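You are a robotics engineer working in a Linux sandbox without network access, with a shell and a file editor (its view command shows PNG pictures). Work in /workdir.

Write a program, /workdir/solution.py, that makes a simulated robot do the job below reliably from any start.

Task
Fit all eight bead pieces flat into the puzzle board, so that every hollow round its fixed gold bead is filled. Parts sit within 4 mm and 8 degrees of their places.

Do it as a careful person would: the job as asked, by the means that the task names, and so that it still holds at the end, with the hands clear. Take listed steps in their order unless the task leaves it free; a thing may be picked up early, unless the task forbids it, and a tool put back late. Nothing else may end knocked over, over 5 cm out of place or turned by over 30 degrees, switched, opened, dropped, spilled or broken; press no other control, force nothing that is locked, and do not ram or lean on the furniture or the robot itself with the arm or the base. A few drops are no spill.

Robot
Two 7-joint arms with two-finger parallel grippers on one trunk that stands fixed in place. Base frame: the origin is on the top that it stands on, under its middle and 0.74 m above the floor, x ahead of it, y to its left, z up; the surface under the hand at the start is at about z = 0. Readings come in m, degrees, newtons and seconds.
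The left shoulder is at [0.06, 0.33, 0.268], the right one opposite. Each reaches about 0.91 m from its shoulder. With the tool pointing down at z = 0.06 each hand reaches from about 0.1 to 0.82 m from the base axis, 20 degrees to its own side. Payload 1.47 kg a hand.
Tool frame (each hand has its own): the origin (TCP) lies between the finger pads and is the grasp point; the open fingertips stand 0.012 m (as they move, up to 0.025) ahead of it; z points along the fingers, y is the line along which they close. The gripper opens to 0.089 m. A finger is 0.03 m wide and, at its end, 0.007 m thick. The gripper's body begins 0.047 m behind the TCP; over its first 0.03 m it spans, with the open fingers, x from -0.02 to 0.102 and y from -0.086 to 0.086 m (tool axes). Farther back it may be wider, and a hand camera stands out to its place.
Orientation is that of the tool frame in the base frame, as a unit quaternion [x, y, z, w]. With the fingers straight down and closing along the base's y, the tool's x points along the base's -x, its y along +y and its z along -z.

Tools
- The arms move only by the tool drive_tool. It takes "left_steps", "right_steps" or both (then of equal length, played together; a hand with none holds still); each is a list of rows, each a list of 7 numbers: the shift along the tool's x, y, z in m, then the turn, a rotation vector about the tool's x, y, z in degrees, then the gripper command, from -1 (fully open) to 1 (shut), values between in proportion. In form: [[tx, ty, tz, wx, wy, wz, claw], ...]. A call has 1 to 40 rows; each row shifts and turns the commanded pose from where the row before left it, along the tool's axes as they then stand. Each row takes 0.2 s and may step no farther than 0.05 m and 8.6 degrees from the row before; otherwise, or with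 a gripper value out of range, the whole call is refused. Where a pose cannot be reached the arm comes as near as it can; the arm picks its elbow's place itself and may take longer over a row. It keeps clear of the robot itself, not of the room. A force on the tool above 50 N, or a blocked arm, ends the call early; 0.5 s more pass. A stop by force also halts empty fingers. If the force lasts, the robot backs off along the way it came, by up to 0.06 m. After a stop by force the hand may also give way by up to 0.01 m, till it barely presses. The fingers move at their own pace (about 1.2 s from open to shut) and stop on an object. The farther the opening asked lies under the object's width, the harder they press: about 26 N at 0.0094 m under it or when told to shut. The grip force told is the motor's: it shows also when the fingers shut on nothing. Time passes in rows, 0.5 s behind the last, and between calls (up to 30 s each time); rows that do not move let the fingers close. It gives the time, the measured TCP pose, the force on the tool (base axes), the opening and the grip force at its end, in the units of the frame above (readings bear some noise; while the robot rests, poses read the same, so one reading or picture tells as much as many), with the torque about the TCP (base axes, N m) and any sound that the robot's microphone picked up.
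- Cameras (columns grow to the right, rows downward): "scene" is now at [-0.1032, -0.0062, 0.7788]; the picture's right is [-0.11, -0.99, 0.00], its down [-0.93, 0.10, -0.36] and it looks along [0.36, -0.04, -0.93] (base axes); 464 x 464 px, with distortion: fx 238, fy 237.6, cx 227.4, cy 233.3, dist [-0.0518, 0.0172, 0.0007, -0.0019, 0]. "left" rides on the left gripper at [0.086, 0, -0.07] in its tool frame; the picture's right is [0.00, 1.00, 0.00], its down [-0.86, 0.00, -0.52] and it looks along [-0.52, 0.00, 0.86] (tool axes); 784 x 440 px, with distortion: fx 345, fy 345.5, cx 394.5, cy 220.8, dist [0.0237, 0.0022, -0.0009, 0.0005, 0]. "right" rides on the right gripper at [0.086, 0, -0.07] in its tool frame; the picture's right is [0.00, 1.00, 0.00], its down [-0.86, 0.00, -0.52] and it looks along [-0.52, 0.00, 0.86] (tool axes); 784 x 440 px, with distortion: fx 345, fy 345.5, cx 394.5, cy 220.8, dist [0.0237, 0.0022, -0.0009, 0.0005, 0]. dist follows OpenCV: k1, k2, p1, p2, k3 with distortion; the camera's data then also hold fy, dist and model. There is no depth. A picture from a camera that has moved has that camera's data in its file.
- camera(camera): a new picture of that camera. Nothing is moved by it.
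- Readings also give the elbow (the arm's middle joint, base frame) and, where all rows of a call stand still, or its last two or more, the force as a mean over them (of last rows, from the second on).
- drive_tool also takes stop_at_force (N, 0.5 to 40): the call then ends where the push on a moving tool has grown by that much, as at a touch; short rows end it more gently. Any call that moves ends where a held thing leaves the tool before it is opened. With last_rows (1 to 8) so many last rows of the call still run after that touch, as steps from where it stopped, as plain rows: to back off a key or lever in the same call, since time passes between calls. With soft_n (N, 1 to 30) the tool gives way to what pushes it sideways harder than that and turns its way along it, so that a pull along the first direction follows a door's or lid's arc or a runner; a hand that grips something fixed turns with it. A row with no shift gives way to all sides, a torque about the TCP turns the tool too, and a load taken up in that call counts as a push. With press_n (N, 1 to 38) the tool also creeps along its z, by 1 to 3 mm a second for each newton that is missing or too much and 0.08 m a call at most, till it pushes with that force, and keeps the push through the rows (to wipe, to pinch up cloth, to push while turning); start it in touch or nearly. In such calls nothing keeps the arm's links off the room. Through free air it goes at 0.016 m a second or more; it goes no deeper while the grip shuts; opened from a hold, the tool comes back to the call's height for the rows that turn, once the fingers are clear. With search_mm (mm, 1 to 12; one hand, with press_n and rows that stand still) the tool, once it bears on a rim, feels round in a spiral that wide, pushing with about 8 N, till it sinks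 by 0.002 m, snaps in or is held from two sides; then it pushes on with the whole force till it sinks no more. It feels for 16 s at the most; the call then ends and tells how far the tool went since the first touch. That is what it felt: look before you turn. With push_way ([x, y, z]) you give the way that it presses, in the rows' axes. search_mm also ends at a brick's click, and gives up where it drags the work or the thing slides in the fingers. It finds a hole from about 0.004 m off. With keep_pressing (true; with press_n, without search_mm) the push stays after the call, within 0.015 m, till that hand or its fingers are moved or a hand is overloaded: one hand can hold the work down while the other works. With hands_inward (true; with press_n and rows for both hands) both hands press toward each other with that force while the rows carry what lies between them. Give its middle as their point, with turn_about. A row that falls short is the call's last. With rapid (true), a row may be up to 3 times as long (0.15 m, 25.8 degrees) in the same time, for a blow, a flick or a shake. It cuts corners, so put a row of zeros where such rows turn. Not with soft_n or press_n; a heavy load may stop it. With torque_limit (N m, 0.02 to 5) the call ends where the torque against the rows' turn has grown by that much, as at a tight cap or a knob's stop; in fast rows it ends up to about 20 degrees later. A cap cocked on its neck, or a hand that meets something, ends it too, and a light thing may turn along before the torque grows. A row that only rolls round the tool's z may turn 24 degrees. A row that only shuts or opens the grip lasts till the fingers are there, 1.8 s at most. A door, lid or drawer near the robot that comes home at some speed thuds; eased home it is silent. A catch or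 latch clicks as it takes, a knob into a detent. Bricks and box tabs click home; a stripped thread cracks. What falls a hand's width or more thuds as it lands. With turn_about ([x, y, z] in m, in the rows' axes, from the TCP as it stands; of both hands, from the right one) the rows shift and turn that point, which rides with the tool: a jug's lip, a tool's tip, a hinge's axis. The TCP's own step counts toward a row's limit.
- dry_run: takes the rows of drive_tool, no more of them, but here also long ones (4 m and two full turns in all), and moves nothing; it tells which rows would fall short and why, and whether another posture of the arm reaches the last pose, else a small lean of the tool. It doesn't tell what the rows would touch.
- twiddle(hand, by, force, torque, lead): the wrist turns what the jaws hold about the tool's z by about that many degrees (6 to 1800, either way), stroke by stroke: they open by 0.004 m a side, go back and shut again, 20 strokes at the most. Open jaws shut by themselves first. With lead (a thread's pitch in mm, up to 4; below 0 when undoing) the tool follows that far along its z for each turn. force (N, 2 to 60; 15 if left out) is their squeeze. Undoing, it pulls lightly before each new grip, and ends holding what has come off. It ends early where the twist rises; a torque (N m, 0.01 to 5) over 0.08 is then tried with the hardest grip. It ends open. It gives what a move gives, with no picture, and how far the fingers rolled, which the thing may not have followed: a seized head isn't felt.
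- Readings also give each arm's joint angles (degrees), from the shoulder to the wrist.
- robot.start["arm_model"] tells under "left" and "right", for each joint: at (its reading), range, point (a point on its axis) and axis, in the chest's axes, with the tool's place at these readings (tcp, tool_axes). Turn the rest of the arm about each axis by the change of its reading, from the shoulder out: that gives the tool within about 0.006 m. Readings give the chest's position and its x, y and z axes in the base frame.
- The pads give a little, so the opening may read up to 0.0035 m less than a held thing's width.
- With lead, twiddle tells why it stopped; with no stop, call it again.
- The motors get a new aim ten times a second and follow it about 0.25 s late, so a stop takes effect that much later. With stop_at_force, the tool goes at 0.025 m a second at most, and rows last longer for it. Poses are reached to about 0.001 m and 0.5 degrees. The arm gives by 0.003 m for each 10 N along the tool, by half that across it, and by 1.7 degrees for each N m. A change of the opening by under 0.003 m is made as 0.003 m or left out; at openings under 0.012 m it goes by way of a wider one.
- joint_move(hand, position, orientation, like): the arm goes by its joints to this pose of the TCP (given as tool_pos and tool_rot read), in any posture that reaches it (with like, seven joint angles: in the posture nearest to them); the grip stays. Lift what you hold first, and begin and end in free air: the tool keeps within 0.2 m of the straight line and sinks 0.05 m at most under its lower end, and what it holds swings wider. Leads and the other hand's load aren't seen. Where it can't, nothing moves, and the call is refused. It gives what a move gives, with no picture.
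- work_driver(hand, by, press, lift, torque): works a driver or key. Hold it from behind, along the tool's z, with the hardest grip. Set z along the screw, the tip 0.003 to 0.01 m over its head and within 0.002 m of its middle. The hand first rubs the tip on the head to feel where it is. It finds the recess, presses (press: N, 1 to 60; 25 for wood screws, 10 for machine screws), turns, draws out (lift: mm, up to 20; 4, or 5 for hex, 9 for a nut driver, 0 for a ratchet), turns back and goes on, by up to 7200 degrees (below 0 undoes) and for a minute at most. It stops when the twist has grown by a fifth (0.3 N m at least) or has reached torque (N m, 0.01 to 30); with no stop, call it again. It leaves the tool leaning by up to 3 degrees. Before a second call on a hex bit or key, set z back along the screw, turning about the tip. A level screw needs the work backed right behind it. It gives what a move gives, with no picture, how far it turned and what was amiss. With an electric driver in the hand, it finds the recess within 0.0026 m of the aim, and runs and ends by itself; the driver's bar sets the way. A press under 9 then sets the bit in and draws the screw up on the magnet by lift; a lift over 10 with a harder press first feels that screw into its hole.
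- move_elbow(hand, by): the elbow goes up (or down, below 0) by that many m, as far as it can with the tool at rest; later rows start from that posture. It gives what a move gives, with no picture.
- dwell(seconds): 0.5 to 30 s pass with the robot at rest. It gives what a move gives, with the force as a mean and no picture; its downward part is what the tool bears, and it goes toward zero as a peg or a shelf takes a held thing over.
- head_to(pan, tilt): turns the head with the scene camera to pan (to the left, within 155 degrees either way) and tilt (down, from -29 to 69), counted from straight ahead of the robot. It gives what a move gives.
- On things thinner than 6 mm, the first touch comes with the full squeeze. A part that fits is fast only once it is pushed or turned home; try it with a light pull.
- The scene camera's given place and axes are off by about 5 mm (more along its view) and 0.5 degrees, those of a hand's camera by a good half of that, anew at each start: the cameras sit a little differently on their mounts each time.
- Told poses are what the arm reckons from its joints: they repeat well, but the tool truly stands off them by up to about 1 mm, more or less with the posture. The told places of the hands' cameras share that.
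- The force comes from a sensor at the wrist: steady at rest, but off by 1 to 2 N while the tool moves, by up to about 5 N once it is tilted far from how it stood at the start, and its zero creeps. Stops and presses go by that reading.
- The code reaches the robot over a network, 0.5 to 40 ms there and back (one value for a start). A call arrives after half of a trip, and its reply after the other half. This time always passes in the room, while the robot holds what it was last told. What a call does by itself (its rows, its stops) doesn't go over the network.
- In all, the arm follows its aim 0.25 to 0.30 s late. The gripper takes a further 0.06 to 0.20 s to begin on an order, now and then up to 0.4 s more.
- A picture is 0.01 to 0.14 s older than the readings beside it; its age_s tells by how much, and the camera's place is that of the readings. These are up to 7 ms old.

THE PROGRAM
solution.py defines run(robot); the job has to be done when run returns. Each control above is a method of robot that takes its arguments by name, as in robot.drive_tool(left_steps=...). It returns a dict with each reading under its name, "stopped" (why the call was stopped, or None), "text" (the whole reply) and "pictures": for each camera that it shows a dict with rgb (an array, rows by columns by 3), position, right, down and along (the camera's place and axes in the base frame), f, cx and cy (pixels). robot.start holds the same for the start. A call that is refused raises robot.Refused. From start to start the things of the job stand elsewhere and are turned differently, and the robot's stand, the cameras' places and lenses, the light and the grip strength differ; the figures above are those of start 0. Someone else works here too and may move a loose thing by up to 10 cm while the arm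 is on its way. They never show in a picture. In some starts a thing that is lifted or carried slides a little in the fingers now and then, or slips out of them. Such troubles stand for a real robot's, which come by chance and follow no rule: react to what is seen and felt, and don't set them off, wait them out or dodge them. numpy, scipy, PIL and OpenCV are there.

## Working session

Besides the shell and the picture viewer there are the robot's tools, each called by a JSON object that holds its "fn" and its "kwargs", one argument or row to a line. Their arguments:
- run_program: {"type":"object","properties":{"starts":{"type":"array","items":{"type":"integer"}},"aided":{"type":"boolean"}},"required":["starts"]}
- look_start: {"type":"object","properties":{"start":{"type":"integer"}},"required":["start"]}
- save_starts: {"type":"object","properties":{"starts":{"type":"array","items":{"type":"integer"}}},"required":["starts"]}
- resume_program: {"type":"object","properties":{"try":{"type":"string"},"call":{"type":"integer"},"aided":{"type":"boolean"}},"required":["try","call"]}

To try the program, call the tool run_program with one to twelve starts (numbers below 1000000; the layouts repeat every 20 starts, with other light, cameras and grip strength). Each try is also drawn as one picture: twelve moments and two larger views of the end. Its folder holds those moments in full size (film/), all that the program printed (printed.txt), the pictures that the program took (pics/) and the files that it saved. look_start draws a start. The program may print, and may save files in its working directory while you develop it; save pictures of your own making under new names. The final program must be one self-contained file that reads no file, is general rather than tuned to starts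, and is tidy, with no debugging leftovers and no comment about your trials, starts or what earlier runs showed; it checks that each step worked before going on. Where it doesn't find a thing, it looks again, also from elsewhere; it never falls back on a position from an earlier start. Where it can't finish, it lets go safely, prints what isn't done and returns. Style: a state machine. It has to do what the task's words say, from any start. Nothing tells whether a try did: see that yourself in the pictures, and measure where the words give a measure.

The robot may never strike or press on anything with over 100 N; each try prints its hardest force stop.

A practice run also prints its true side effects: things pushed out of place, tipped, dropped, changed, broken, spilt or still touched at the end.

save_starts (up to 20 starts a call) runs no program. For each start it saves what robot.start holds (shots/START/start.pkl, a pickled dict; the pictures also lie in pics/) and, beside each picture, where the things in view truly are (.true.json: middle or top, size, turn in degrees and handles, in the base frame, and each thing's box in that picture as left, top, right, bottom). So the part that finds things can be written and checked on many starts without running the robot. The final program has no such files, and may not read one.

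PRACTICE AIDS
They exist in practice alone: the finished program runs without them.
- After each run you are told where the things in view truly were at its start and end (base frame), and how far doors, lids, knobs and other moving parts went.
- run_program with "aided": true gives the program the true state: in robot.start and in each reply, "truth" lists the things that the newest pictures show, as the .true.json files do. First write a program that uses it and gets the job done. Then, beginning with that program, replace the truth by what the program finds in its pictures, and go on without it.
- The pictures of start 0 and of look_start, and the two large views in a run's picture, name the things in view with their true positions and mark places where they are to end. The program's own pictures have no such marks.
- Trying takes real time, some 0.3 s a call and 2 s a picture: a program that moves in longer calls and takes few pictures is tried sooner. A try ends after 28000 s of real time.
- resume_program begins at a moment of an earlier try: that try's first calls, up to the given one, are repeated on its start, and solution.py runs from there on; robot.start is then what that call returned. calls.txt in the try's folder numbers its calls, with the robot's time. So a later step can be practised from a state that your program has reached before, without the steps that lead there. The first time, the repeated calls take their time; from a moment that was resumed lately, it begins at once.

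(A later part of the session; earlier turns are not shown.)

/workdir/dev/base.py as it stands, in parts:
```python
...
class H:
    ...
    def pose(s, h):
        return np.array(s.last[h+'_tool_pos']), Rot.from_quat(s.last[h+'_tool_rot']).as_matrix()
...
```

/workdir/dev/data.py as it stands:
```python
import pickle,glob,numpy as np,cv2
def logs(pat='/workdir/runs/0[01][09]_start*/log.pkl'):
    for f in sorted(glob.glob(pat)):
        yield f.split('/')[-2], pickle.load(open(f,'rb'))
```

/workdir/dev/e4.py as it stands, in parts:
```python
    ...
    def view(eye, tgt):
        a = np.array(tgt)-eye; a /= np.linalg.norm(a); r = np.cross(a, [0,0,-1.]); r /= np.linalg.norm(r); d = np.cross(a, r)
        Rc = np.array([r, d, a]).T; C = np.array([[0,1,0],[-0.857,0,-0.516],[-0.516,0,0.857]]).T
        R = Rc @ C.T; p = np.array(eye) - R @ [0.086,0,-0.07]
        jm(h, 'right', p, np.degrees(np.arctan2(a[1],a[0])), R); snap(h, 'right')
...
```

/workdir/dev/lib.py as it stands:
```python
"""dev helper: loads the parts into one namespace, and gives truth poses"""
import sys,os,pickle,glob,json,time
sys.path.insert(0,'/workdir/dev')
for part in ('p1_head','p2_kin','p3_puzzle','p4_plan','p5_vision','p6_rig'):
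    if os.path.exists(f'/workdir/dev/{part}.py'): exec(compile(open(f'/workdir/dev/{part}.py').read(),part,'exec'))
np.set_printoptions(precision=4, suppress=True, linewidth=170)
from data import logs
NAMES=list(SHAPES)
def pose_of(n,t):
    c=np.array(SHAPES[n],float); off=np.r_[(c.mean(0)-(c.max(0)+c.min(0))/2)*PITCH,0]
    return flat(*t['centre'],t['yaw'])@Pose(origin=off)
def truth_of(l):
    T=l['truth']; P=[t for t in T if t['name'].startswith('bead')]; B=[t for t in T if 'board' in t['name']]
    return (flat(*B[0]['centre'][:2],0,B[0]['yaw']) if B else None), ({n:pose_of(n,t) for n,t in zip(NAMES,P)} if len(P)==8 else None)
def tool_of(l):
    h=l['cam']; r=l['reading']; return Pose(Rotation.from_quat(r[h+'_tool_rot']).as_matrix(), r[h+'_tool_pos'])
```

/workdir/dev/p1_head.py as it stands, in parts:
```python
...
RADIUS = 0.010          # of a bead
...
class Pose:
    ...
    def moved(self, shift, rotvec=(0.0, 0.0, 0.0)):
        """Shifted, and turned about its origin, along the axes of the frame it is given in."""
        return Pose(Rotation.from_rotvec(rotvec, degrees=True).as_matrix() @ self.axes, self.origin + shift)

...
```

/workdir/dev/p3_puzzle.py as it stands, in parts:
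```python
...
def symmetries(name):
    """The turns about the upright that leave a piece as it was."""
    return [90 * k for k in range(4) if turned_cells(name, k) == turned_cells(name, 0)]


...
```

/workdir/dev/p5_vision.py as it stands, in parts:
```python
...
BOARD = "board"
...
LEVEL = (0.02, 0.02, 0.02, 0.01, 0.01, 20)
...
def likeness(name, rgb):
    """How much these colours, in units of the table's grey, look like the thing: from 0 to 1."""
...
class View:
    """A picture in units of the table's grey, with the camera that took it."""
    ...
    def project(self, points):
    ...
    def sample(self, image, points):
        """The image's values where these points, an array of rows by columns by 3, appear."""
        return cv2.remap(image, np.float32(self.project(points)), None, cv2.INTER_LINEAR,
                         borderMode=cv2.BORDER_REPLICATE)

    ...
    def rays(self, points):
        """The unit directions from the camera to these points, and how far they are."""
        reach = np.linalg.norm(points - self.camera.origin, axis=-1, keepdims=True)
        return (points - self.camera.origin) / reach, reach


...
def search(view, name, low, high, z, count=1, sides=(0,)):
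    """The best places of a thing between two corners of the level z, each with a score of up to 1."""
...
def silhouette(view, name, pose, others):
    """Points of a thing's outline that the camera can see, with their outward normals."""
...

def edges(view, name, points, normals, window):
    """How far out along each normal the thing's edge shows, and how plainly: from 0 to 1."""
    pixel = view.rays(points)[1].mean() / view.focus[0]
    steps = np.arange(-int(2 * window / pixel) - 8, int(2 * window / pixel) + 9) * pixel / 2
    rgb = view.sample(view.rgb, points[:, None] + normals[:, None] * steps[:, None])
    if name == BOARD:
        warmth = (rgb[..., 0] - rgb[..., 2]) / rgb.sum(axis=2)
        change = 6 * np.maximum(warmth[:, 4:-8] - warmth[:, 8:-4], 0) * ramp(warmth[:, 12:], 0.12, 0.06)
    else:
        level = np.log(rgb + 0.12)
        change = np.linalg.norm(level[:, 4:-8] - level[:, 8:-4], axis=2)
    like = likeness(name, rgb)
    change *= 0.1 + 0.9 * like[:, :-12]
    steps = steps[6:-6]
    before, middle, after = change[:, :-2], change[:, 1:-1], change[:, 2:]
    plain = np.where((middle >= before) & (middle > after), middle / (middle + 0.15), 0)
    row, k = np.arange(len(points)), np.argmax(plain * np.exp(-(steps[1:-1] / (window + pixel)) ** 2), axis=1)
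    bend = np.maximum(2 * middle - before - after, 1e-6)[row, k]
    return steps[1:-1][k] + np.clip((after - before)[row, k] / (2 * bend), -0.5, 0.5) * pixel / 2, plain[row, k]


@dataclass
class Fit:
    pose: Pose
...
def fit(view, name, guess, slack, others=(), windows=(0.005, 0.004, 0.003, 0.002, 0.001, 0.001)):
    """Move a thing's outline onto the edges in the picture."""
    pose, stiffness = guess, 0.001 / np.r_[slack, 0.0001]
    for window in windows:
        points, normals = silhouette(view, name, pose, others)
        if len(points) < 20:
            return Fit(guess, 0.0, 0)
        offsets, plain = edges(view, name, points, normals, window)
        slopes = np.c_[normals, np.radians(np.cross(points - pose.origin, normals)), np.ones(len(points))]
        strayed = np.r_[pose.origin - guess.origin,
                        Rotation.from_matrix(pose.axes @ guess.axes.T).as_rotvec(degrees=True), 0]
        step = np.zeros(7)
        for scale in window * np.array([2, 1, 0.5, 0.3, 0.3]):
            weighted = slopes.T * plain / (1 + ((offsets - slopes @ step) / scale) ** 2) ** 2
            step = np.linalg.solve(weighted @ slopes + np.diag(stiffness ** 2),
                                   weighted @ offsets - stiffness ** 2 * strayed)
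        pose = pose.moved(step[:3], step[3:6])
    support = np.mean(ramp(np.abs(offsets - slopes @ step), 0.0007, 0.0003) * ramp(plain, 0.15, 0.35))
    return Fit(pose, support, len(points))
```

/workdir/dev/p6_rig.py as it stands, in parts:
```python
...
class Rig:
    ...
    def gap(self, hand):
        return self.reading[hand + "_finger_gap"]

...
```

```bash
cd /workdir/dev; cat > v3.py <<'EOF'
from lib import *
def draw(v,name,pose,others=(),im=None,col=(0,255,0)):
    if im is None:
        im=np.uint8(np.clip(v.rgb*120,0,255)).copy(); im=cv2.resize(im,None,fx=2,fy=2,interpolation=cv2.INTER_CUBIC)
        c,_=cv2.findContours(cv2.resize(np.uint8(v.clear<0.5),None,fx=2,fy=2,interpolation=0),cv2.RETR_LIST,1); cv2.drawContours(im,c,-1,(255,255,0),1)
    p,n=silhouette(v,name,pose,others)
    if len(p):
        o,pl=edges(v,name,p,n,0.001)
        for uv,oo,q in zip(v.project(p),o,pl): cv2.circle(im,tuple(np.int32(uv*2+1)),1,col if abs(oo)<0.0005 and q>0.25 else (255,0,255),-1)
    return im
def view_of(l,off=(0,0,0)):
    T=tool_of(l); return View(l['pic'],T.axes@off,T,l['reading'][l['cam']+'_finger_gap'])
def dyaw(n,a,b):
    per=90 if n==BOARD else 360//len(symmetries(n)); return (a.yaw-b.yaw+per/2)%per-per/2
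if __name__=='__main__':
  for run,L in logs():
    print(run)
    for l in L:
        if l['tag'] not in('high','low'): continue
        B,P=truth_of(l); n=l['name']
        if not P: continue
        t=time.time(); v=view_of(l); T=tool_of(l); c=P[n].origin[:2]
        r=search(v,n,c-0.13,c+0.13,RADIUS,2); t1=time.time()-t
        f=fit(v,n,r[0][1],LEVEL); e=T.axes.T@(f.pose.origin-P[n].origin)*1e3
        print(f"  {l['cam'][0]} {n:7s}{l['tag']:5s} score {r[0][0]:.2f}/{r[1][0]:5.2f} err {e[0]:5.1f}{e[1]:5.1f}{e[2]:5.1f} yaw {dyaw(n,f.pose,P[n]):5.1f} sup {f.support:.2f} n {f.points:3d} t {t1:.2f} {time.time()-t:.2f}",end='\n' if l['tag']=='low' else '')
EOF
python v3.py
```

```text
009_start8
  r black  high  score 0.88/ 0.10 err -11.9  4.0 26.1 yaw  21.0 sup 0.37 n 102 t 0.03 0.03  r black  low   score 0.87/ 0.09 err -14.3  2.5 24.4 yaw  19.0 sup 0.41 n  99 t 0.03 0.03
  r blue   high  score 0.99/ 0.27 err  -1.9  2.4  5.0 yaw   0.3 sup 0.64 n 142 t 0.02 0.03  r blue   low   score 0.98/ 0.26 err  -1.7  2.5  3.4 yaw  -0.1 sup 0.75 n 137 t 0.03 0.04
  r purple high  score 0.97/ 0.21 err  -2.1  2.3  6.8 yaw   0.4 sup 0.80 n  89 t 0.02 0.03  r purple low   score 0.97/ 0.22 err  -2.6  2.3  5.3 yaw   0.5 sup 0.90 n  87 t 0.02 0.03
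  l pink   high  score 1.00/ 0.25 err  -2.4  0.8 -0.1 yaw  -0.8 sup 0.92 n 112 t 0.02 0.03  l pink   low   score 1.00/ 0.24 err  -2.5  1.5 -0.5 yaw  -0.8 sup 0.88 n 108 t 0.02 0.03
  l red    high  score 0.98/ 0.34 err  -5.2 -0.2  6.6 yaw   0.2 sup 0.67 n 140 t 0.03 0.04  l red    low   score 0.97/ 0.33 err  -5.5  0.1  4.6 yaw   0.2 sup 0.66 n 134 t 0.03 0.04
  r orange high  score 0.99/ 0.33 err  -1.4  2.6  5.3 yaw   0.4 sup 0.74 n 114 t 0.03 0.03  r orange low   score 0.98/ 0.32 err  -0.9  2.5  3.7 yaw   0.3 sup 0.80 n 111 t 0.03 0.03
  l green  high  score 0.99/ 0.37 err  -3.9 -0.4  8.4 yaw  -0.4 sup 0.40 n 141 t 0.03 0.04  l green  low   score 0.98/ 0.37 err  -3.4  0.1  5.1 yaw  -0.4 sup 0.51 n 136 t 0.03 0.04
  l white  high  score 0.93/ 0.11 err  -2.6 -2.1  0.7 yaw   0.2 sup 0.95 n 140 t 0.02 0.03  l white  low   score 0.70/ 0.27 err  -2.5 -1.6  0.5 yaw   0.3 sup 0.93 n 137 t 0.02 0.03
010_start101
  r black  high  score 0.95/ 0.19 err  -7.2 -0.4  9.4 yaw   0.5 sup 0.82 n 104 t 0.02 0.03  r black  low   score 0.93/ 0.21 err  -6.7 -0.4  6.8 yaw   0.6 sup 0.88 n 101 t 0.02 0.03
  l blue   high  score 0.99/ 0.29 err  -0.0 -0.7  3.2 yaw   0.3 sup 0.72 n 141 t 0.03 0.04  l blue   low   score 0.99/ 0.29 err   0.2 -1.0  1.3 yaw   0.3 sup 0.78 n 134 t 0.03 0.04
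  r purple high  score 0.96/ 0.22 err  -7.9  0.5  7.9 yaw   0.5 sup 0.77 n  88 t 0.03 0.03  r purple low   score 0.95/ 0.22 err  -7.6  0.4  6.4 yaw   0.3 sup 0.83 n  87 t 0.03 0.03
  r pink   high  score 1.00/ 0.25 err  -5.2 -0.3  2.9 yaw   0.8 sup 0.99 n 115 t 0.02 0.03  r pink   low   score 1.00/ 0.25 err  -5.3 -0.0  2.5 yaw   0.6 sup 0.99 n 108 t 0.02 0.03
  r red    high  score 0.98/ 0.33 err  -7.0 -0.6  7.6 yaw   0.4 sup 0.64 n 143 t 0.03 0.04  r red    low   score 0.98/ 0.34 err  -6.8 -0.7  5.6 yaw   0.5 sup 0.71 n 139 t 0.03 0.04
  r orange high  score 0.99/ 0.32 err -10.0  0.5 11.7 yaw   0.4 sup 0.46 n 110 t 0.03 0.04  r orange low   score 0.98/ 0.35 err  -8.6  0.7  7.5 yaw   0.3 sup 0.58 n 103 t 0.03 0.03
  r green  high  score 0.99/ 0.37 err  -7.4 -0.3  9.1 yaw   0.8 sup 0.51 n 139 t 0.03 0.04  r green  low   score 0.99/ 0.37 err  -7.1  0.1  7.0 yaw   1.0 sup 0.64 n 137 t 0.03 0.04
  r white  high  score 0.93/ 0.12 err  -5.6 -0.5  2.6 yaw   0.1 sup 0.95 n 140 t 0.02 0.03  r white  low   score 0.65/ 0.19 err  -5.4 -0.6  2.6 yaw   0.1 sup 0.98 n 136 t 0.02 0.03
010_start104
  r black  high  score 0.93/ 0.21 err  -4.5  2.3  2.8 yaw  -0.2 sup 0.82 n 105 t 0.02 0.03  r black  low   score 0.91/ 0.17 err  -4.8  2.7  1.1 yaw  -0.5 sup 0.89 n 100 t 0.02 0.03
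  r blue   high  score 0.99/ 0.27 err  -3.7  1.6  0.8 yaw   0.4 sup 0.77 n 141 t 0.03 0.04  r blue   low   score 0.99/ 0.26 err  -2.4  1.9 -1.2 yaw  -0.3 sup 0.86 n 133 t 0.03 0.04
  l purple high  score 0.99/ 0.22 err  -3.1  0.5  6.6 yaw   1.1 sup 0.77 n  87 t 0.02 0.03  l purple low   score 0.99/ 0.22 err  -2.7  0.5  4.3 yaw   0.5 sup 0.82 n  87 t 0.02 0.03
  l pink   high  score 1.00/ 0.26 err  -1.1  0.5  3.4 yaw   0.2 sup 0.93 n 115 t 0.02 0.03  l pink   low   score 1.00/ 0.25 err  -1.2  0.4  2.6 yaw   0.5 sup 0.90 n 110 t 0.02 0.03
  l red    high  score 0.98/ 0.35 err  -2.3  1.8  6.0 yaw  -0.0 sup 0.55 n 144 t 0.03 0.04  l red    low   score 0.98/ 0.33 err  -2.2  1.5  3.9 yaw  -0.4 sup 0.69 n 140 t 0.03 0.04
  l orange high  score 0.99/ 0.32 err  -3.6  0.8  9.0 yaw  -0.1 sup 0.67 n 110 t 0.03 0.03  l orange low   score 0.98/ 0.32 err  -2.7  0.6  5.8 yaw   0.2 sup 0.79 n 105 t 0.03 0.03
  l green  high  score 1.00/ 0.35 err  -2.2  1.7  7.3 yaw   0.4 sup 0.55 n 141 t 0.03 0.04  l green  low   score 0.99/ 0.35 err  -2.1  1.4  5.5 yaw   0.1 sup 0.69 n 138 t 0.03 0.04
  l white  high  score 0.91/ 0.12 err   0.8  1.6  0.9 yaw   0.0 sup 0.98 n 142 t 0.02 0.03  l white  low   score 0.90/ 0.11 err   0.4  1.1  0.6 yaw   0.1 sup 0.99 n 137 t 0.02 0.03
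010_start106
  l black  high  score 0.87/ 0.24 err  -5.0  5.9 12.8 yaw -42.6 sup 0.51 n 102 t 0.02 0.02  l black  low   score 0.79/ 0.22 err  -0.2  4.8  3.0 yaw -33.4 sup 0.51 n  97 t 0.02 0.02
  l blue   high  score 0.98/ 0.27 err   1.7 -1.0  0.7 yaw   0.6 sup 0.71 n 141 t 0.03 0.03  l blue   low   score 0.97/ 0.27 err   1.9 -1.4 -1.2 yaw   0.4 sup 0.80 n 133 t 0.02 0.03
  l purple high  score 0.99/ 0.21 err   1.0 -0.9  2.8 yaw   0.8 sup 0.78 n  89 t 0.02 0.03  l purple low   score 0.98/ 0.21 err   1.2 -0.4  0.1 yaw   0.2 sup 0.85 n  87 t 0.02 0.03
  l pink   high  score 1.00/ 0.27 err   3.8 -1.2 -4.0 yaw   0.9 sup 0.92 n 109 t 0.02 0.03  l pink   low   score 0.99/ 0.26 err   4.0 -0.8 -4.7 yaw   0.9 sup 0.91 n 106 t 0.02 0.03
  l red    high  score 0.99/ 0.36 err   2.3 -0.2  1.1 yaw  -0.6 sup 0.69 n 145 t 0.03 0.03  l red    low   score 0.98/ 0.35 err   2.7 -0.0 -0.8 yaw  -0.2 sup 0.78 n 139 t 0.03 0.04
  r orange high  score 0.99/ 0.34 err  -3.5 -4.0  5.8 yaw  -0.8 sup 0.61 n 109 t 0.02 0.03  r orange low   score 0.96/ 0.37 err  -2.1 -4.0  2.9 yaw   0.4 sup 0.72 n 104 t 0.02 0.03
  r green  high  score 0.99/ 0.35 err  -1.1 -3.6  3.7 yaw  -0.7 sup 0.60 n 141 t 0.02 0.03  r green  low   score 0.99/ 0.35 err  -0.9 -3.3  2.2 yaw  -0.3 sup 0.67 n 134 t 0.02 0.03
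  r white  high  score 0.75/ 0.15 err   2.0 -3.7 -2.0 yaw   0.6 sup 0.98 n 141 t 0.02 0.03  r white  low   score 0.69/ 0.15 err   1.9 -3.2 -1.7 yaw   0.7 sup 0.98 n 135 t 0.02 0.03
010_start107
010_start109
  l black  high  score 0.90/ 0.28 err  -2.8 -0.1  6.8 yaw  -0.4 sup 0.73 n 105 t 0.02 0.03  l black  low   score 0.86/ 0.25 err  -4.3  0.0 10.9 yaw  -6.5 sup 0.61 n  98 t 0.02 0.02
  l blue   high  score 0.98/ 0.30 err  -1.4 -0.2  3.8 yaw   0.1 sup 0.70 n 144 t 0.03 0.04  l blue   low   score 0.97/ 0.30 err  -0.9  0.1  2.0 yaw   0.1 sup 0.74 n 138 t 0.03 0.04
  l purple high  score 0.98/ 0.21 err  -1.6 -0.1  5.7 yaw   0.2 sup 0.73 n  89 t 0.02 0.03  l purple low   score 0.97/ 0.22 err  -0.9  0.3  3.5 yaw  -0.1 sup 0.79 n  87 t 0.02 0.03
  l pink   high  score 1.00/ 0.24 err   1.3 -0.1 -2.2 yaw   0.2 sup 0.95 n 111 t 0.02 0.03  l pink   low   score 1.00/ 0.23 err   1.6  0.1 -2.5 yaw   0.4 sup 0.96 n 106 t 0.02 0.03
  l red    high  score 0.99/ 0.35 err  -1.2 -0.1  4.2 yaw   0.4 sup 0.66 n 140 t 0.03 0.04  l red    low   score 0.99/ 0.34 err  -1.1 -0.0  2.1 yaw   0.5 sup 0.74 n 133 t 0.03 0.04
  r orange high  score 1.00/ 0.32 err  -1.3 -0.4  3.2 yaw   0.5 sup 0.69 n 114 t 0.03 0.03  r orange low   score 0.99/ 0.32 err  -0.6 -0.2  0.5 yaw   0.7 sup 0.77 n 107 t 0.02 0.03
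  l green  high  score 1.00/ 0.35 err  -1.5  0.0  4.2 yaw   0.4 sup 0.59 n 141 t 0.03 0.04  l green  low   score 0.99/ 0.33 err  -1.0 -0.0  2.4 yaw   0.1 sup 0.66 n 133 t 0.03 0.03
  l white  high  score 0.99/ 0.27 err   1.0  0.2 -1.5 yaw   0.3 sup 0.92 n 142 t 0.02 0.03  l white  low   score 0.81/ 0.27 err   1.7  1.2 -1.5 yaw   0.4 sup 1.00 n 136 t 0.02 0.03
010_start116
  l black  high  score 0.89/ 0.21 err -12.5  0.2 19.3 yaw   9.5 sup 0.42 n 100 t 0.02 0.02  l black  low   score 0.89/ 0.28 err -10.1 -0.3  5.7 yaw -17.2 sup 0.53 n  98 t 0.02 0.02
  l blue   high  score 0.98/ 0.25 err  -6.6 -1.3  5.8 yaw   0.0 sup 0.71 n 136 t 0.02 0.03  l blue   low   score 0.96/ 0.26 err  -6.6 -1.8  4.2 yaw   0.1 sup 0.75 n 127 t 0.02 0.03
  l purple high  score 0.98/ 0.21 err  -5.8 -2.3  5.9 yaw   0.4 sup 0.71 n  88 t 0.02 0.03  l purple low   score 0.97/ 0.21 err  -4.8 -1.6  2.7 yaw   0.4 sup 0.68 n  87 t 0.02 0.03
  l pink   high  score 0.99/ 0.23 err  -4.9 -2.4  2.0 yaw  -0.1 sup 0.87 n 110 t 0.02 0.03  l pink   low   score 0.99/ 0.22 err  -4.3 -2.4  1.3 yaw  -0.2 sup 0.89 n 105 t 0.02 0.03
  l red    high  score 0.97/ 0.34 err  -5.9 -1.8  5.6 yaw  -0.3 sup 0.53 n 143 t 0.03 0.03  l red    low   score 0.97/ 0.35 err  -5.4 -2.2  3.2 yaw  -0.2 sup 0.58 n 139 t 0.03 0.04
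  l orange high  score 0.97/ 0.33 err  -9.0 -3.4  8.5 yaw   0.1 sup 0.58 n 110 t 0.02 0.03  l orange low   score 0.96/ 0.36 err  -7.5 -3.3  5.0 yaw  -0.2 sup 0.66 n 103 t 0.02 0.03
  l green  high  score 1.00/ 0.35 err  -7.0 -2.8  7.0 yaw  -0.6 sup 0.51 n 138 t 0.03 0.03  l green  low   score 0.99/ 0.34 err  -6.8 -2.8  4.7 yaw  -0.8 sup 0.64 n 132 t 0.02 0.03
  r white  high  score 0.96/ 0.42 err   0.9  0.6  2.2 yaw   0.6 sup 0.98 n 142 t 0.02 0.02  r white  low   score 0.97/ 0.43 err   1.1  0.8  2.3 yaw   0.6 sup 1.00 n 138 t 0.02 0.03
010_start118
  l black  high  score 0.88/ 0.20 err  -6.9  1.8 15.3 yaw   0.5 sup 0.81 n 105 t 0.02 0.02  l black  low   score 0.90/ 0.23 err  -7.4  2.2 13.2 yaw   0.5 sup 0.82 n 102 t 0.02 0.02
  l blue   high  score 0.99/ 0.23 err  -7.4  1.7 12.3 yaw   0.7 sup 0.72 n 141 t 0.02 0.03  l blue   low   score 0.98/ 0.23 err  -6.6  1.8 10.3 yaw   0.3 sup 0.80 n 133 t 0.02 0.03
  l purple high  score 0.97/ 0.20 err  -7.4  1.7 13.9 yaw  -0.1 sup 0.77 n  89 t 0.02 0.03  l purple low   score 0.98/ 0.20 err  -7.5  2.2 12.4 yaw   0.3 sup 0.86 n  87 t 0.02 0.03
  r red    high  score 0.99/ 0.33 err  -8.0 -1.8  9.9 yaw  -0.6 sup 0.63 n 137 t 0.03 0.03  r red    low   score 0.87/ 0.33 err  -8.0 -1.8  8.8 yaw  -0.8 sup 0.71 n 116 t 0.03 0.03
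  r orange high  score 0.99/ 0.33 err  -9.1 -3.2 12.8 yaw   0.2 sup 0.61 n 110 t 0.02 0.03  r orange low   score 0.97/ 0.36 err  -8.1 -3.1  9.4 yaw  -0.4 sup 0.78 n 103 t 0.02 0.03
  r green  high  score 0.99/ 0.34 err  -5.8 -1.9 10.0 yaw   0.2 sup 0.56 n 141 t 0.03 0.03  r green  low   score 0.99/ 0.33 err  -5.6 -2.2  8.1 yaw  -0.1 sup 0.72 n 133 t 0.03 0.03
  r white  high  score 0.91/ 0.11 err  -3.3 -1.8  5.1 yaw  -0.3 sup 0.96 n 142 t 0.02 0.02  r white  low   score 0.64/ 0.13 err  -4.0 -1.4  4.3 yaw  -0.2 sup 0.97 n 136 t 0.02 0.03
010_start119
  l black  high  score 0.90/ 0.12 err  -3.8 -4.1  0.6 yaw  39.2 sup 0.30 n 102 t 0.02 0.02  l black  low   score 0.89/ 0.17 err -10.2 -8.4 14.8 yaw  44.2 sup 0.38 n  96 t 0.02 0.02
  l blue   high  score 0.98/ 0.28 err  -2.7 -3.9  2.4 yaw   0.2 sup 0.58 n 143 t 0.02 0.03  l blue   low   score 0.97/ 0.29 err  -2.5 -3.6  0.6 yaw   0.0 sup 0.67 n 138 t 0.02 0.03
  l purple high  score 0.97/ 0.21 err  -3.6 -4.9  4.1 yaw  -0.6 sup 0.71 n  88 t 0.02 0.03  l purple low   score 0.97/ 0.21 err  -3.9 -4.5  2.3 yaw  -0.5 sup 0.84 n  86 t 0.02 0.03
  r pink   high  score 1.00/ 0.22 err  -3.6 -0.6  5.7 yaw  -0.3 sup 0.90 n 111 t 0.02 0.03  r pink   low   score 0.99/ 0.20 err  -4.1 -0.7  5.8 yaw  -0.5 sup 0.87 n 105 t 0.02 0.03
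  r red    high  score 0.99/ 0.33 err  -5.7 -1.3  9.3 yaw   0.2 sup 0.58 n 143 t 0.03 0.03  r red    low   score 0.99/ 0.32 err  -5.3 -1.9  6.0 yaw   0.1 sup 0.71 n 138 t 0.03 0.04
  r orange high  score 0.99/ 0.29 err  -6.8 -1.3 10.9 yaw  -0.3 sup 0.56 n 110 t 0.02 0.03  r orange low   score 0.97/ 0.30 err  -6.5 -1.2  8.1 yaw  -0.3 sup 0.70 n 103 t 0.03 0.03
  r green  high  score 0.99/ 0.34 err  -6.3 -0.9  9.9 yaw   0.7 sup 0.58 n 139 t 0.02 0.03  r green  low   score 0.99/ 0.34 err  -5.8 -0.5  7.3 yaw   0.6 sup 0.69 n 132 t 0.03 0.03
  r white  high  score 0.93/ 0.11 err  -3.6 -0.5  3.0 yaw   0.2 sup 0.87 n 140 t 0.02 0.03  r white  low   score 0.79/ 0.11 err  -3.2 -0.8  2.2 yaw   0.1 sup 0.90 n 136 t 0.02 0.03
```

```bash
cd /workdir/dev; cat > v4.py <<'EOF'
from v3 import *
D=dict(logs()); ims=[]
for run,n in (('010_start101','orange'),('010_start101','green'),('010_start101','red'),('009_start8','black'),('010_start119','black'),('010_start116','black')):
    l=[l for l in D[run] if l['tag']=='low' and l['name']==n][0]; B,P=truth_of(l); v=view_of(l); c=P[n].origin[:2]
    r=search(v,n,c-0.13,c+0.13,RADIUS,2); f=fit(v,n,r[0][1],LEVEL)
    im=draw(v,n,f.pose); u,w=np.int32(v.project(P[n].origin)*2); ims.append(cv2.resize(im[w-160:w+160,u-160:u+160],(512,512),interpolation=cv2.INTER_CUBIC))
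cv2.imwrite('../viz/a.png',np.vstack([np.hstack(ims[:3]),np.hstack(ims[3:])])[...,::-1])
EOF
python v4.py
```

```text
(no output)
```

View /workdir/viz/a.png

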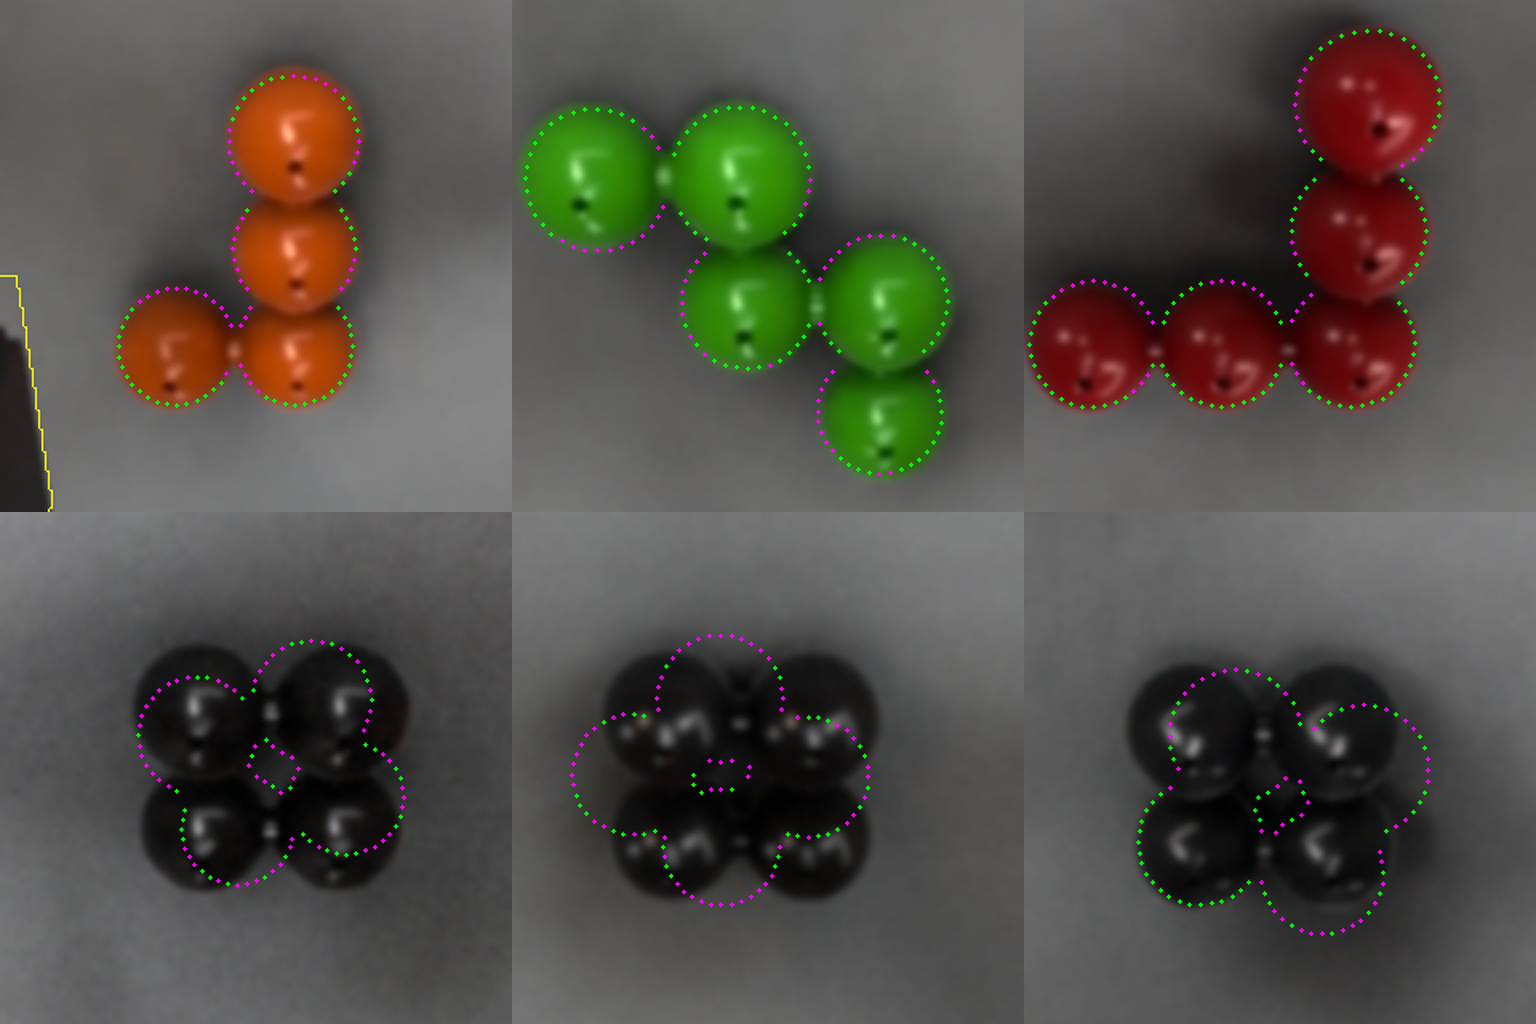

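```bash
cd /workdir/dev; python - <<'EOF'
s=open('p5_vision.py').read()
a=s.index('def edges('); b=s.index('@dataclass\nclass Fit')
s=s[:a]+'''def edges(view, name, points, normals, window):
    """How far out along each normal the thing's edge shows, and how plainly: from 0 to 1."""
    pixel = view.rays(points)[1].mean() / view.focus[0]
    steps = np.arange(-int(2 * window / pixel) - 8, int(2 * window / pixel) + 9) * pixel / 2
    rgb = view.sample(view.rgb, points[:, None] + normals[:, None] * steps[:, None])
    inner, outer = rgb[:, 4:-8], rgb[:, 8:-4]
    if name == BOARD:
        warmth = rgb[..., 0] - rgb[..., 2]
        change = 3 * np.maximum(warmth[:, 4:-8] - warmth[:, 8:-4], 0)
        fitting = likeness(name, rgb[:, :-12]) * (1 - likeness(name, rgb[:, 12:]))
    else:
        change = np.linalg.norm(inner - outer, axis=2)
        fitting = 0.15 + 0.85 * likeness(name, rgb[:, :-12])
    contrast = (fitting * change / (0.15 + (inner + outer).mean(axis=2) / 2))[:, 1:-1]
    before, middle, after, steps = change[:, :-2], change[:, 1:-1], change[:, 2:], steps[7:-7]
    plain = np.where((middle >= before) & (middle > after), contrast / (contrast + 0.15), 0)
    row, k = np.arange(len(points)), np.argmax(plain * np.exp(-(steps / (window + pixel)) ** 2), axis=1)
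    bend = np.maximum(2 * middle - before - after, 1e-6)[row, k]
    return steps[k] + np.clip((after - before)[row, k] / (2 * bend), -0.5, 0.5) * pixel / 2, plain[row, k]


'''+s[b:]
s=s.replace("np.r_[slack, 0.0001]","np.r_[slack, 0.0003]")
s+='''def best_fit(view, name, guesses, slack, others=()):
    return max((fit(view, name, guess, slack, others) for guess in guesses), key=lambda found: found.support)


'''
open('p5_vision.py','w').write(s)
EOF
cat > v5.py <<'EOF'
from v3 import *
R={}
for run,L in logs():
    E={}
    for l in L:
        if l['tag'] not in('high','low'): continue
        B,P=truth_of(l); n=l['name']
        if not P: continue
        v=view_of(l); T=tool_of(l); c=P[n].origin[:2]
        r=search(v,n,c-0.13,c+0.13,RADIUS,2)
        f=best_fit(v,n,[r[0][1].moved(0,(0,0,a)) for a in (0,15,-15,30,-30)],LEVEL); e=T.axes.T@(f.pose.origin-P[n].origin)*1e3
        E.setdefault(l['cam'],[]).append((n,l['tag'],e,dyaw(n,f.pose,P[n]),f.support))
    for h,es in E.items():
        m=np.median([e[2] for e in es],axis=0); print(run,h,len(es),np.round(m,1))
        for n,tag,e,dy,s in es: R.setdefault((n,tag),[]).append([*(e-m),dy,s])
for k,a in sorted(R.items()):
    a=np.array(a); print(k,len(a),'mean',np.round(a.mean(0),2),'std',np.round(a.std(0),2),'max',np.round(np.abs(a).max(0),1),'minsup',round(a[:,4].min(),2))
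EOF
python v5.py
```

```text
009_start8 right 8 [-0.8  2.2  2.5]
009_start8 left 8 [-2.9  0.1  1.3]
010_start101 right 14 [-5.4 -0.2  3.4]
010_start101 left 2 [ 1.1 -0.9 -0. ]
010_start104 right 4 [-2.8  2.  -1.1]
010_start104 left 12 [-0.5  1.2  1.8]
010_start106 left 10 [ 3.  -0.6 -2.3]
010_start106 right 6 [ 0.7 -3.6 -0.2]
010_start109 left 14 [ 0.2 -0.   0.4]
010_start109 right 2 [ 0.6 -0.6 -2.1]
010_start116 left 14 [-4.5 -2.2  1.7]
010_start116 right 2 [0.7 0.7 2.8]
010_start118 left 6 [-5.8  1.8 10.5]
010_start118 right 8 [-5. -2.  6.]
010_start119 left 6 [-1.9 -4.5  0.1]
010_start119 right 10 [-3.8 -0.8  4.3]
('black', 'high') 8 mean [-1.95  0.78  4.64  0.07  0.82] std [3.01 1.61 6.1  6.87 0.18] max [ 7.1  3.7 16.2 14.2  1. ] minsup 0.47
('black', 'low') 8 mean [-2.81  1.05  2.41 -1.28  0.84] std [ 4.05  1.79  3.28 13.81  0.16] max [11.1  5.2  9.7 32.1  1. ] minsup 0.52
('blue', 'high') 8 mean [ 0.01  0.02 -0.31  0.3   0.92] std [0.41 0.42 0.94 0.23 0.05] max [0.8 0.8 2.  0.7 1. ] minsup 0.82
('blue', 'low') 8 mean [ 0.16  0.04 -0.97  0.23  0.95] std [0.42 0.45 0.77 0.25 0.02] max [1.  0.8 2.3 0.6 1. ] minsup 0.91
('green', 'high') 8 mean [ 0.23 -0.04  0.31  0.12  0.94] std [0.61 0.34 0.28 0.37 0.04] max [1.4 0.7 0.9 0.7 1. ] minsup 0.87
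('green', 'low') 8 mean [0.19 0.05 0.03 0.13 0.93] std [0.5  0.32 0.31 0.41 0.03] max [1.2 0.5 0.6 0.8 1. ] minsup 0.89
('orange', 'high') 8 mean [-0.36 -0.07  0.37  0.04  0.96] std [0.46 0.54 0.62 0.27 0.02] max [1.3 1.  1.4 0.4 1. ] minsup 0.93
('orange', 'low') 8 mean [-0.22 -0.04 -0.09  0.04  0.98] std [0.44 0.58 0.44 0.22 0.01] max [0.8 1.1 1.  0.4 1. ] minsup 0.96
('pink', 'high') 7 mean [ 0.26 -0.07 -0.68  0.12  0.98] std [0.33 0.47 0.77 0.56 0.01] max [0.6 0.9 2.  0.9 1. ] minsup 0.96
('pink', 'low') 7 mean [ 0.38  0.11 -1.17  0.12  0.99] std [0.38 0.62 0.8  0.58 0.01] max [0.9 1.4 2.6 0.8 1. ] minsup 0.97
('purple', 'high') 8 mean [-0.25 -0.1   0.85  0.34  0.93] std [0.46 0.35 0.8  0.38 0.05] max [0.9 0.7 2.6 0.9 1. ] minsup 0.86
('purple', 'low') 8 mean [-0.56  0.17  0.54  0.36  0.94] std [0.48 0.37 0.59 0.37 0.04] max [1.1 0.7 1.3 0.9 1. ] minsup 0.86
('red', 'high') 8 mean [0.07 0.08 0.05 0.03 0.91] std [0.53 0.42 0.71 0.29 0.05] max [1.1 0.7 1.3 0.5 1. ] minsup 0.8
('red', 'low') 8 mean [-0.21 -0.02 -0.22 -0.02  0.92] std [0.8  0.52 0.81 0.36 0.05] max [1.8 1.1 1.5 0.7 1. ] minsup 0.82
('white', 'high') 8 mean [ 0.5  -0.21 -0.66  0.23  0.94] std [0.67 0.81 0.56 0.31 0.04] max [1.6 2.2 1.8 0.7 1. ] minsup 0.85
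('white', 'low') 8 mean [ 0.44  0.   -0.84  0.25  0.97] std [0.47 0.79 0.51 0.27 0.03] max [1.2 1.7 1.4 0.7 1. ] minsup 0.91
```

```bash
cd /workdir/dev; cat > v4.py <<'EOF'
from v3 import *
ims=[];n='black'
for run,L in logs():
  for l in L:
    if l['tag']!='low' or l['name']!=n: continue
    B,P=truth_of(l); v=view_of(l); c=P[n].origin[:2]
    r=search(v,n,c-0.13,c+0.13,RADIUS,2); fs=[fit(v,n,r[0][1].moved(0,(0,0,a)),LEVEL) for a in (0,15,-15,30,-30,45)]
    print(run,np.round((r[0][1].origin-P[n].origin)*1e3),round(dyaw(n,r[0][1],P[n])),[(round(dyaw(n,f.pose,P[n])),round(f.support,2)) for f in fs],round(fit(v,n,P[n],LEVEL).support,2))
    f=max(fs,key=lambda f:f.support)
    im=draw(v,n,f.pose); u,w=np.int32(v.project(P[n].origin)*2); ims.append(cv2.resize(im[w-130:w+130,u-130:u+130],(390,390),interpolation=cv2.INTER_CUBIC))
cv2.imwrite('../viz/a.png',np.vstack([np.hstack(ims[:4]),np.hstack(ims[4:])])[...,::-1])
EOF
python v4.py
```

```text
009_start8 [ 0. -2.  0.] 26 [(11, np.float64(0.49)), (-44, np.float64(0.38)), (0, np.float64(0.98)), (-34, np.float64(0.38)), (0, np.float64(0.98)), (0, np.float64(0.98))] 0.98
010_start101 [0. 2. 0.] 14 [(0, np.float64(0.95)), (18, np.float64(0.4)), (0, np.float64(0.96)), (44, np.float64(0.31)), (-11, np.float64(0.38)), (-21, np.float64(0.42))] 0.95
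010_start104 [0. 0. 0.] -4 [(0, np.float64(0.93)), (0, np.float64(0.93)), (-18, np.float64(0.5)), (19, np.float64(0.46)), (-18, np.float64(0.49)), (33, np.float64(0.35))] 0.93
010_start106 [ 0. -4.  0.] -36 [(-27, np.float64(0.53)), (-13, np.float64(0.52)), (37, np.float64(0.48)), (-6, np.float64(0.54)), (22, np.float64(0.63)), (13, np.float64(0.54))] 0.89
010_start109 [-2. -4.  0.] -11 [(-7, np.float64(0.57)), (0, np.float64(0.93)), (-16, np.float64(0.42)), (9, np.float64(0.55)), (-33, np.float64(0.32)), (16, np.float64(0.41))] 0.94
010_start116 [-6.  6.  0.] -9 [(-17, np.float64(0.51)), (16, np.float64(0.51)), (-25, np.float64(0.52)), (17, np.float64(0.49)), (-32, np.float64(0.52)), (37, np.float64(0.33))] 0.87
010_start118 [-2. -4.  0.] -1 [(0, np.float64(0.9)), (1, np.float64(0.89)), (-11, np.float64(0.52)), (20, np.float64(0.34)), (-20, np.float64(0.48)), (41, np.float64(0.39))] 0.89
010_start119 [ 6. -2.  0.] 42 [(42, np.float64(0.36)), (-26, np.float64(0.37)), (13, np.float64(0.3)), (-1, np.float64(0.88)), (0, np.float64(0.87)), (-1, np.float64(0.88))] 0.88
```

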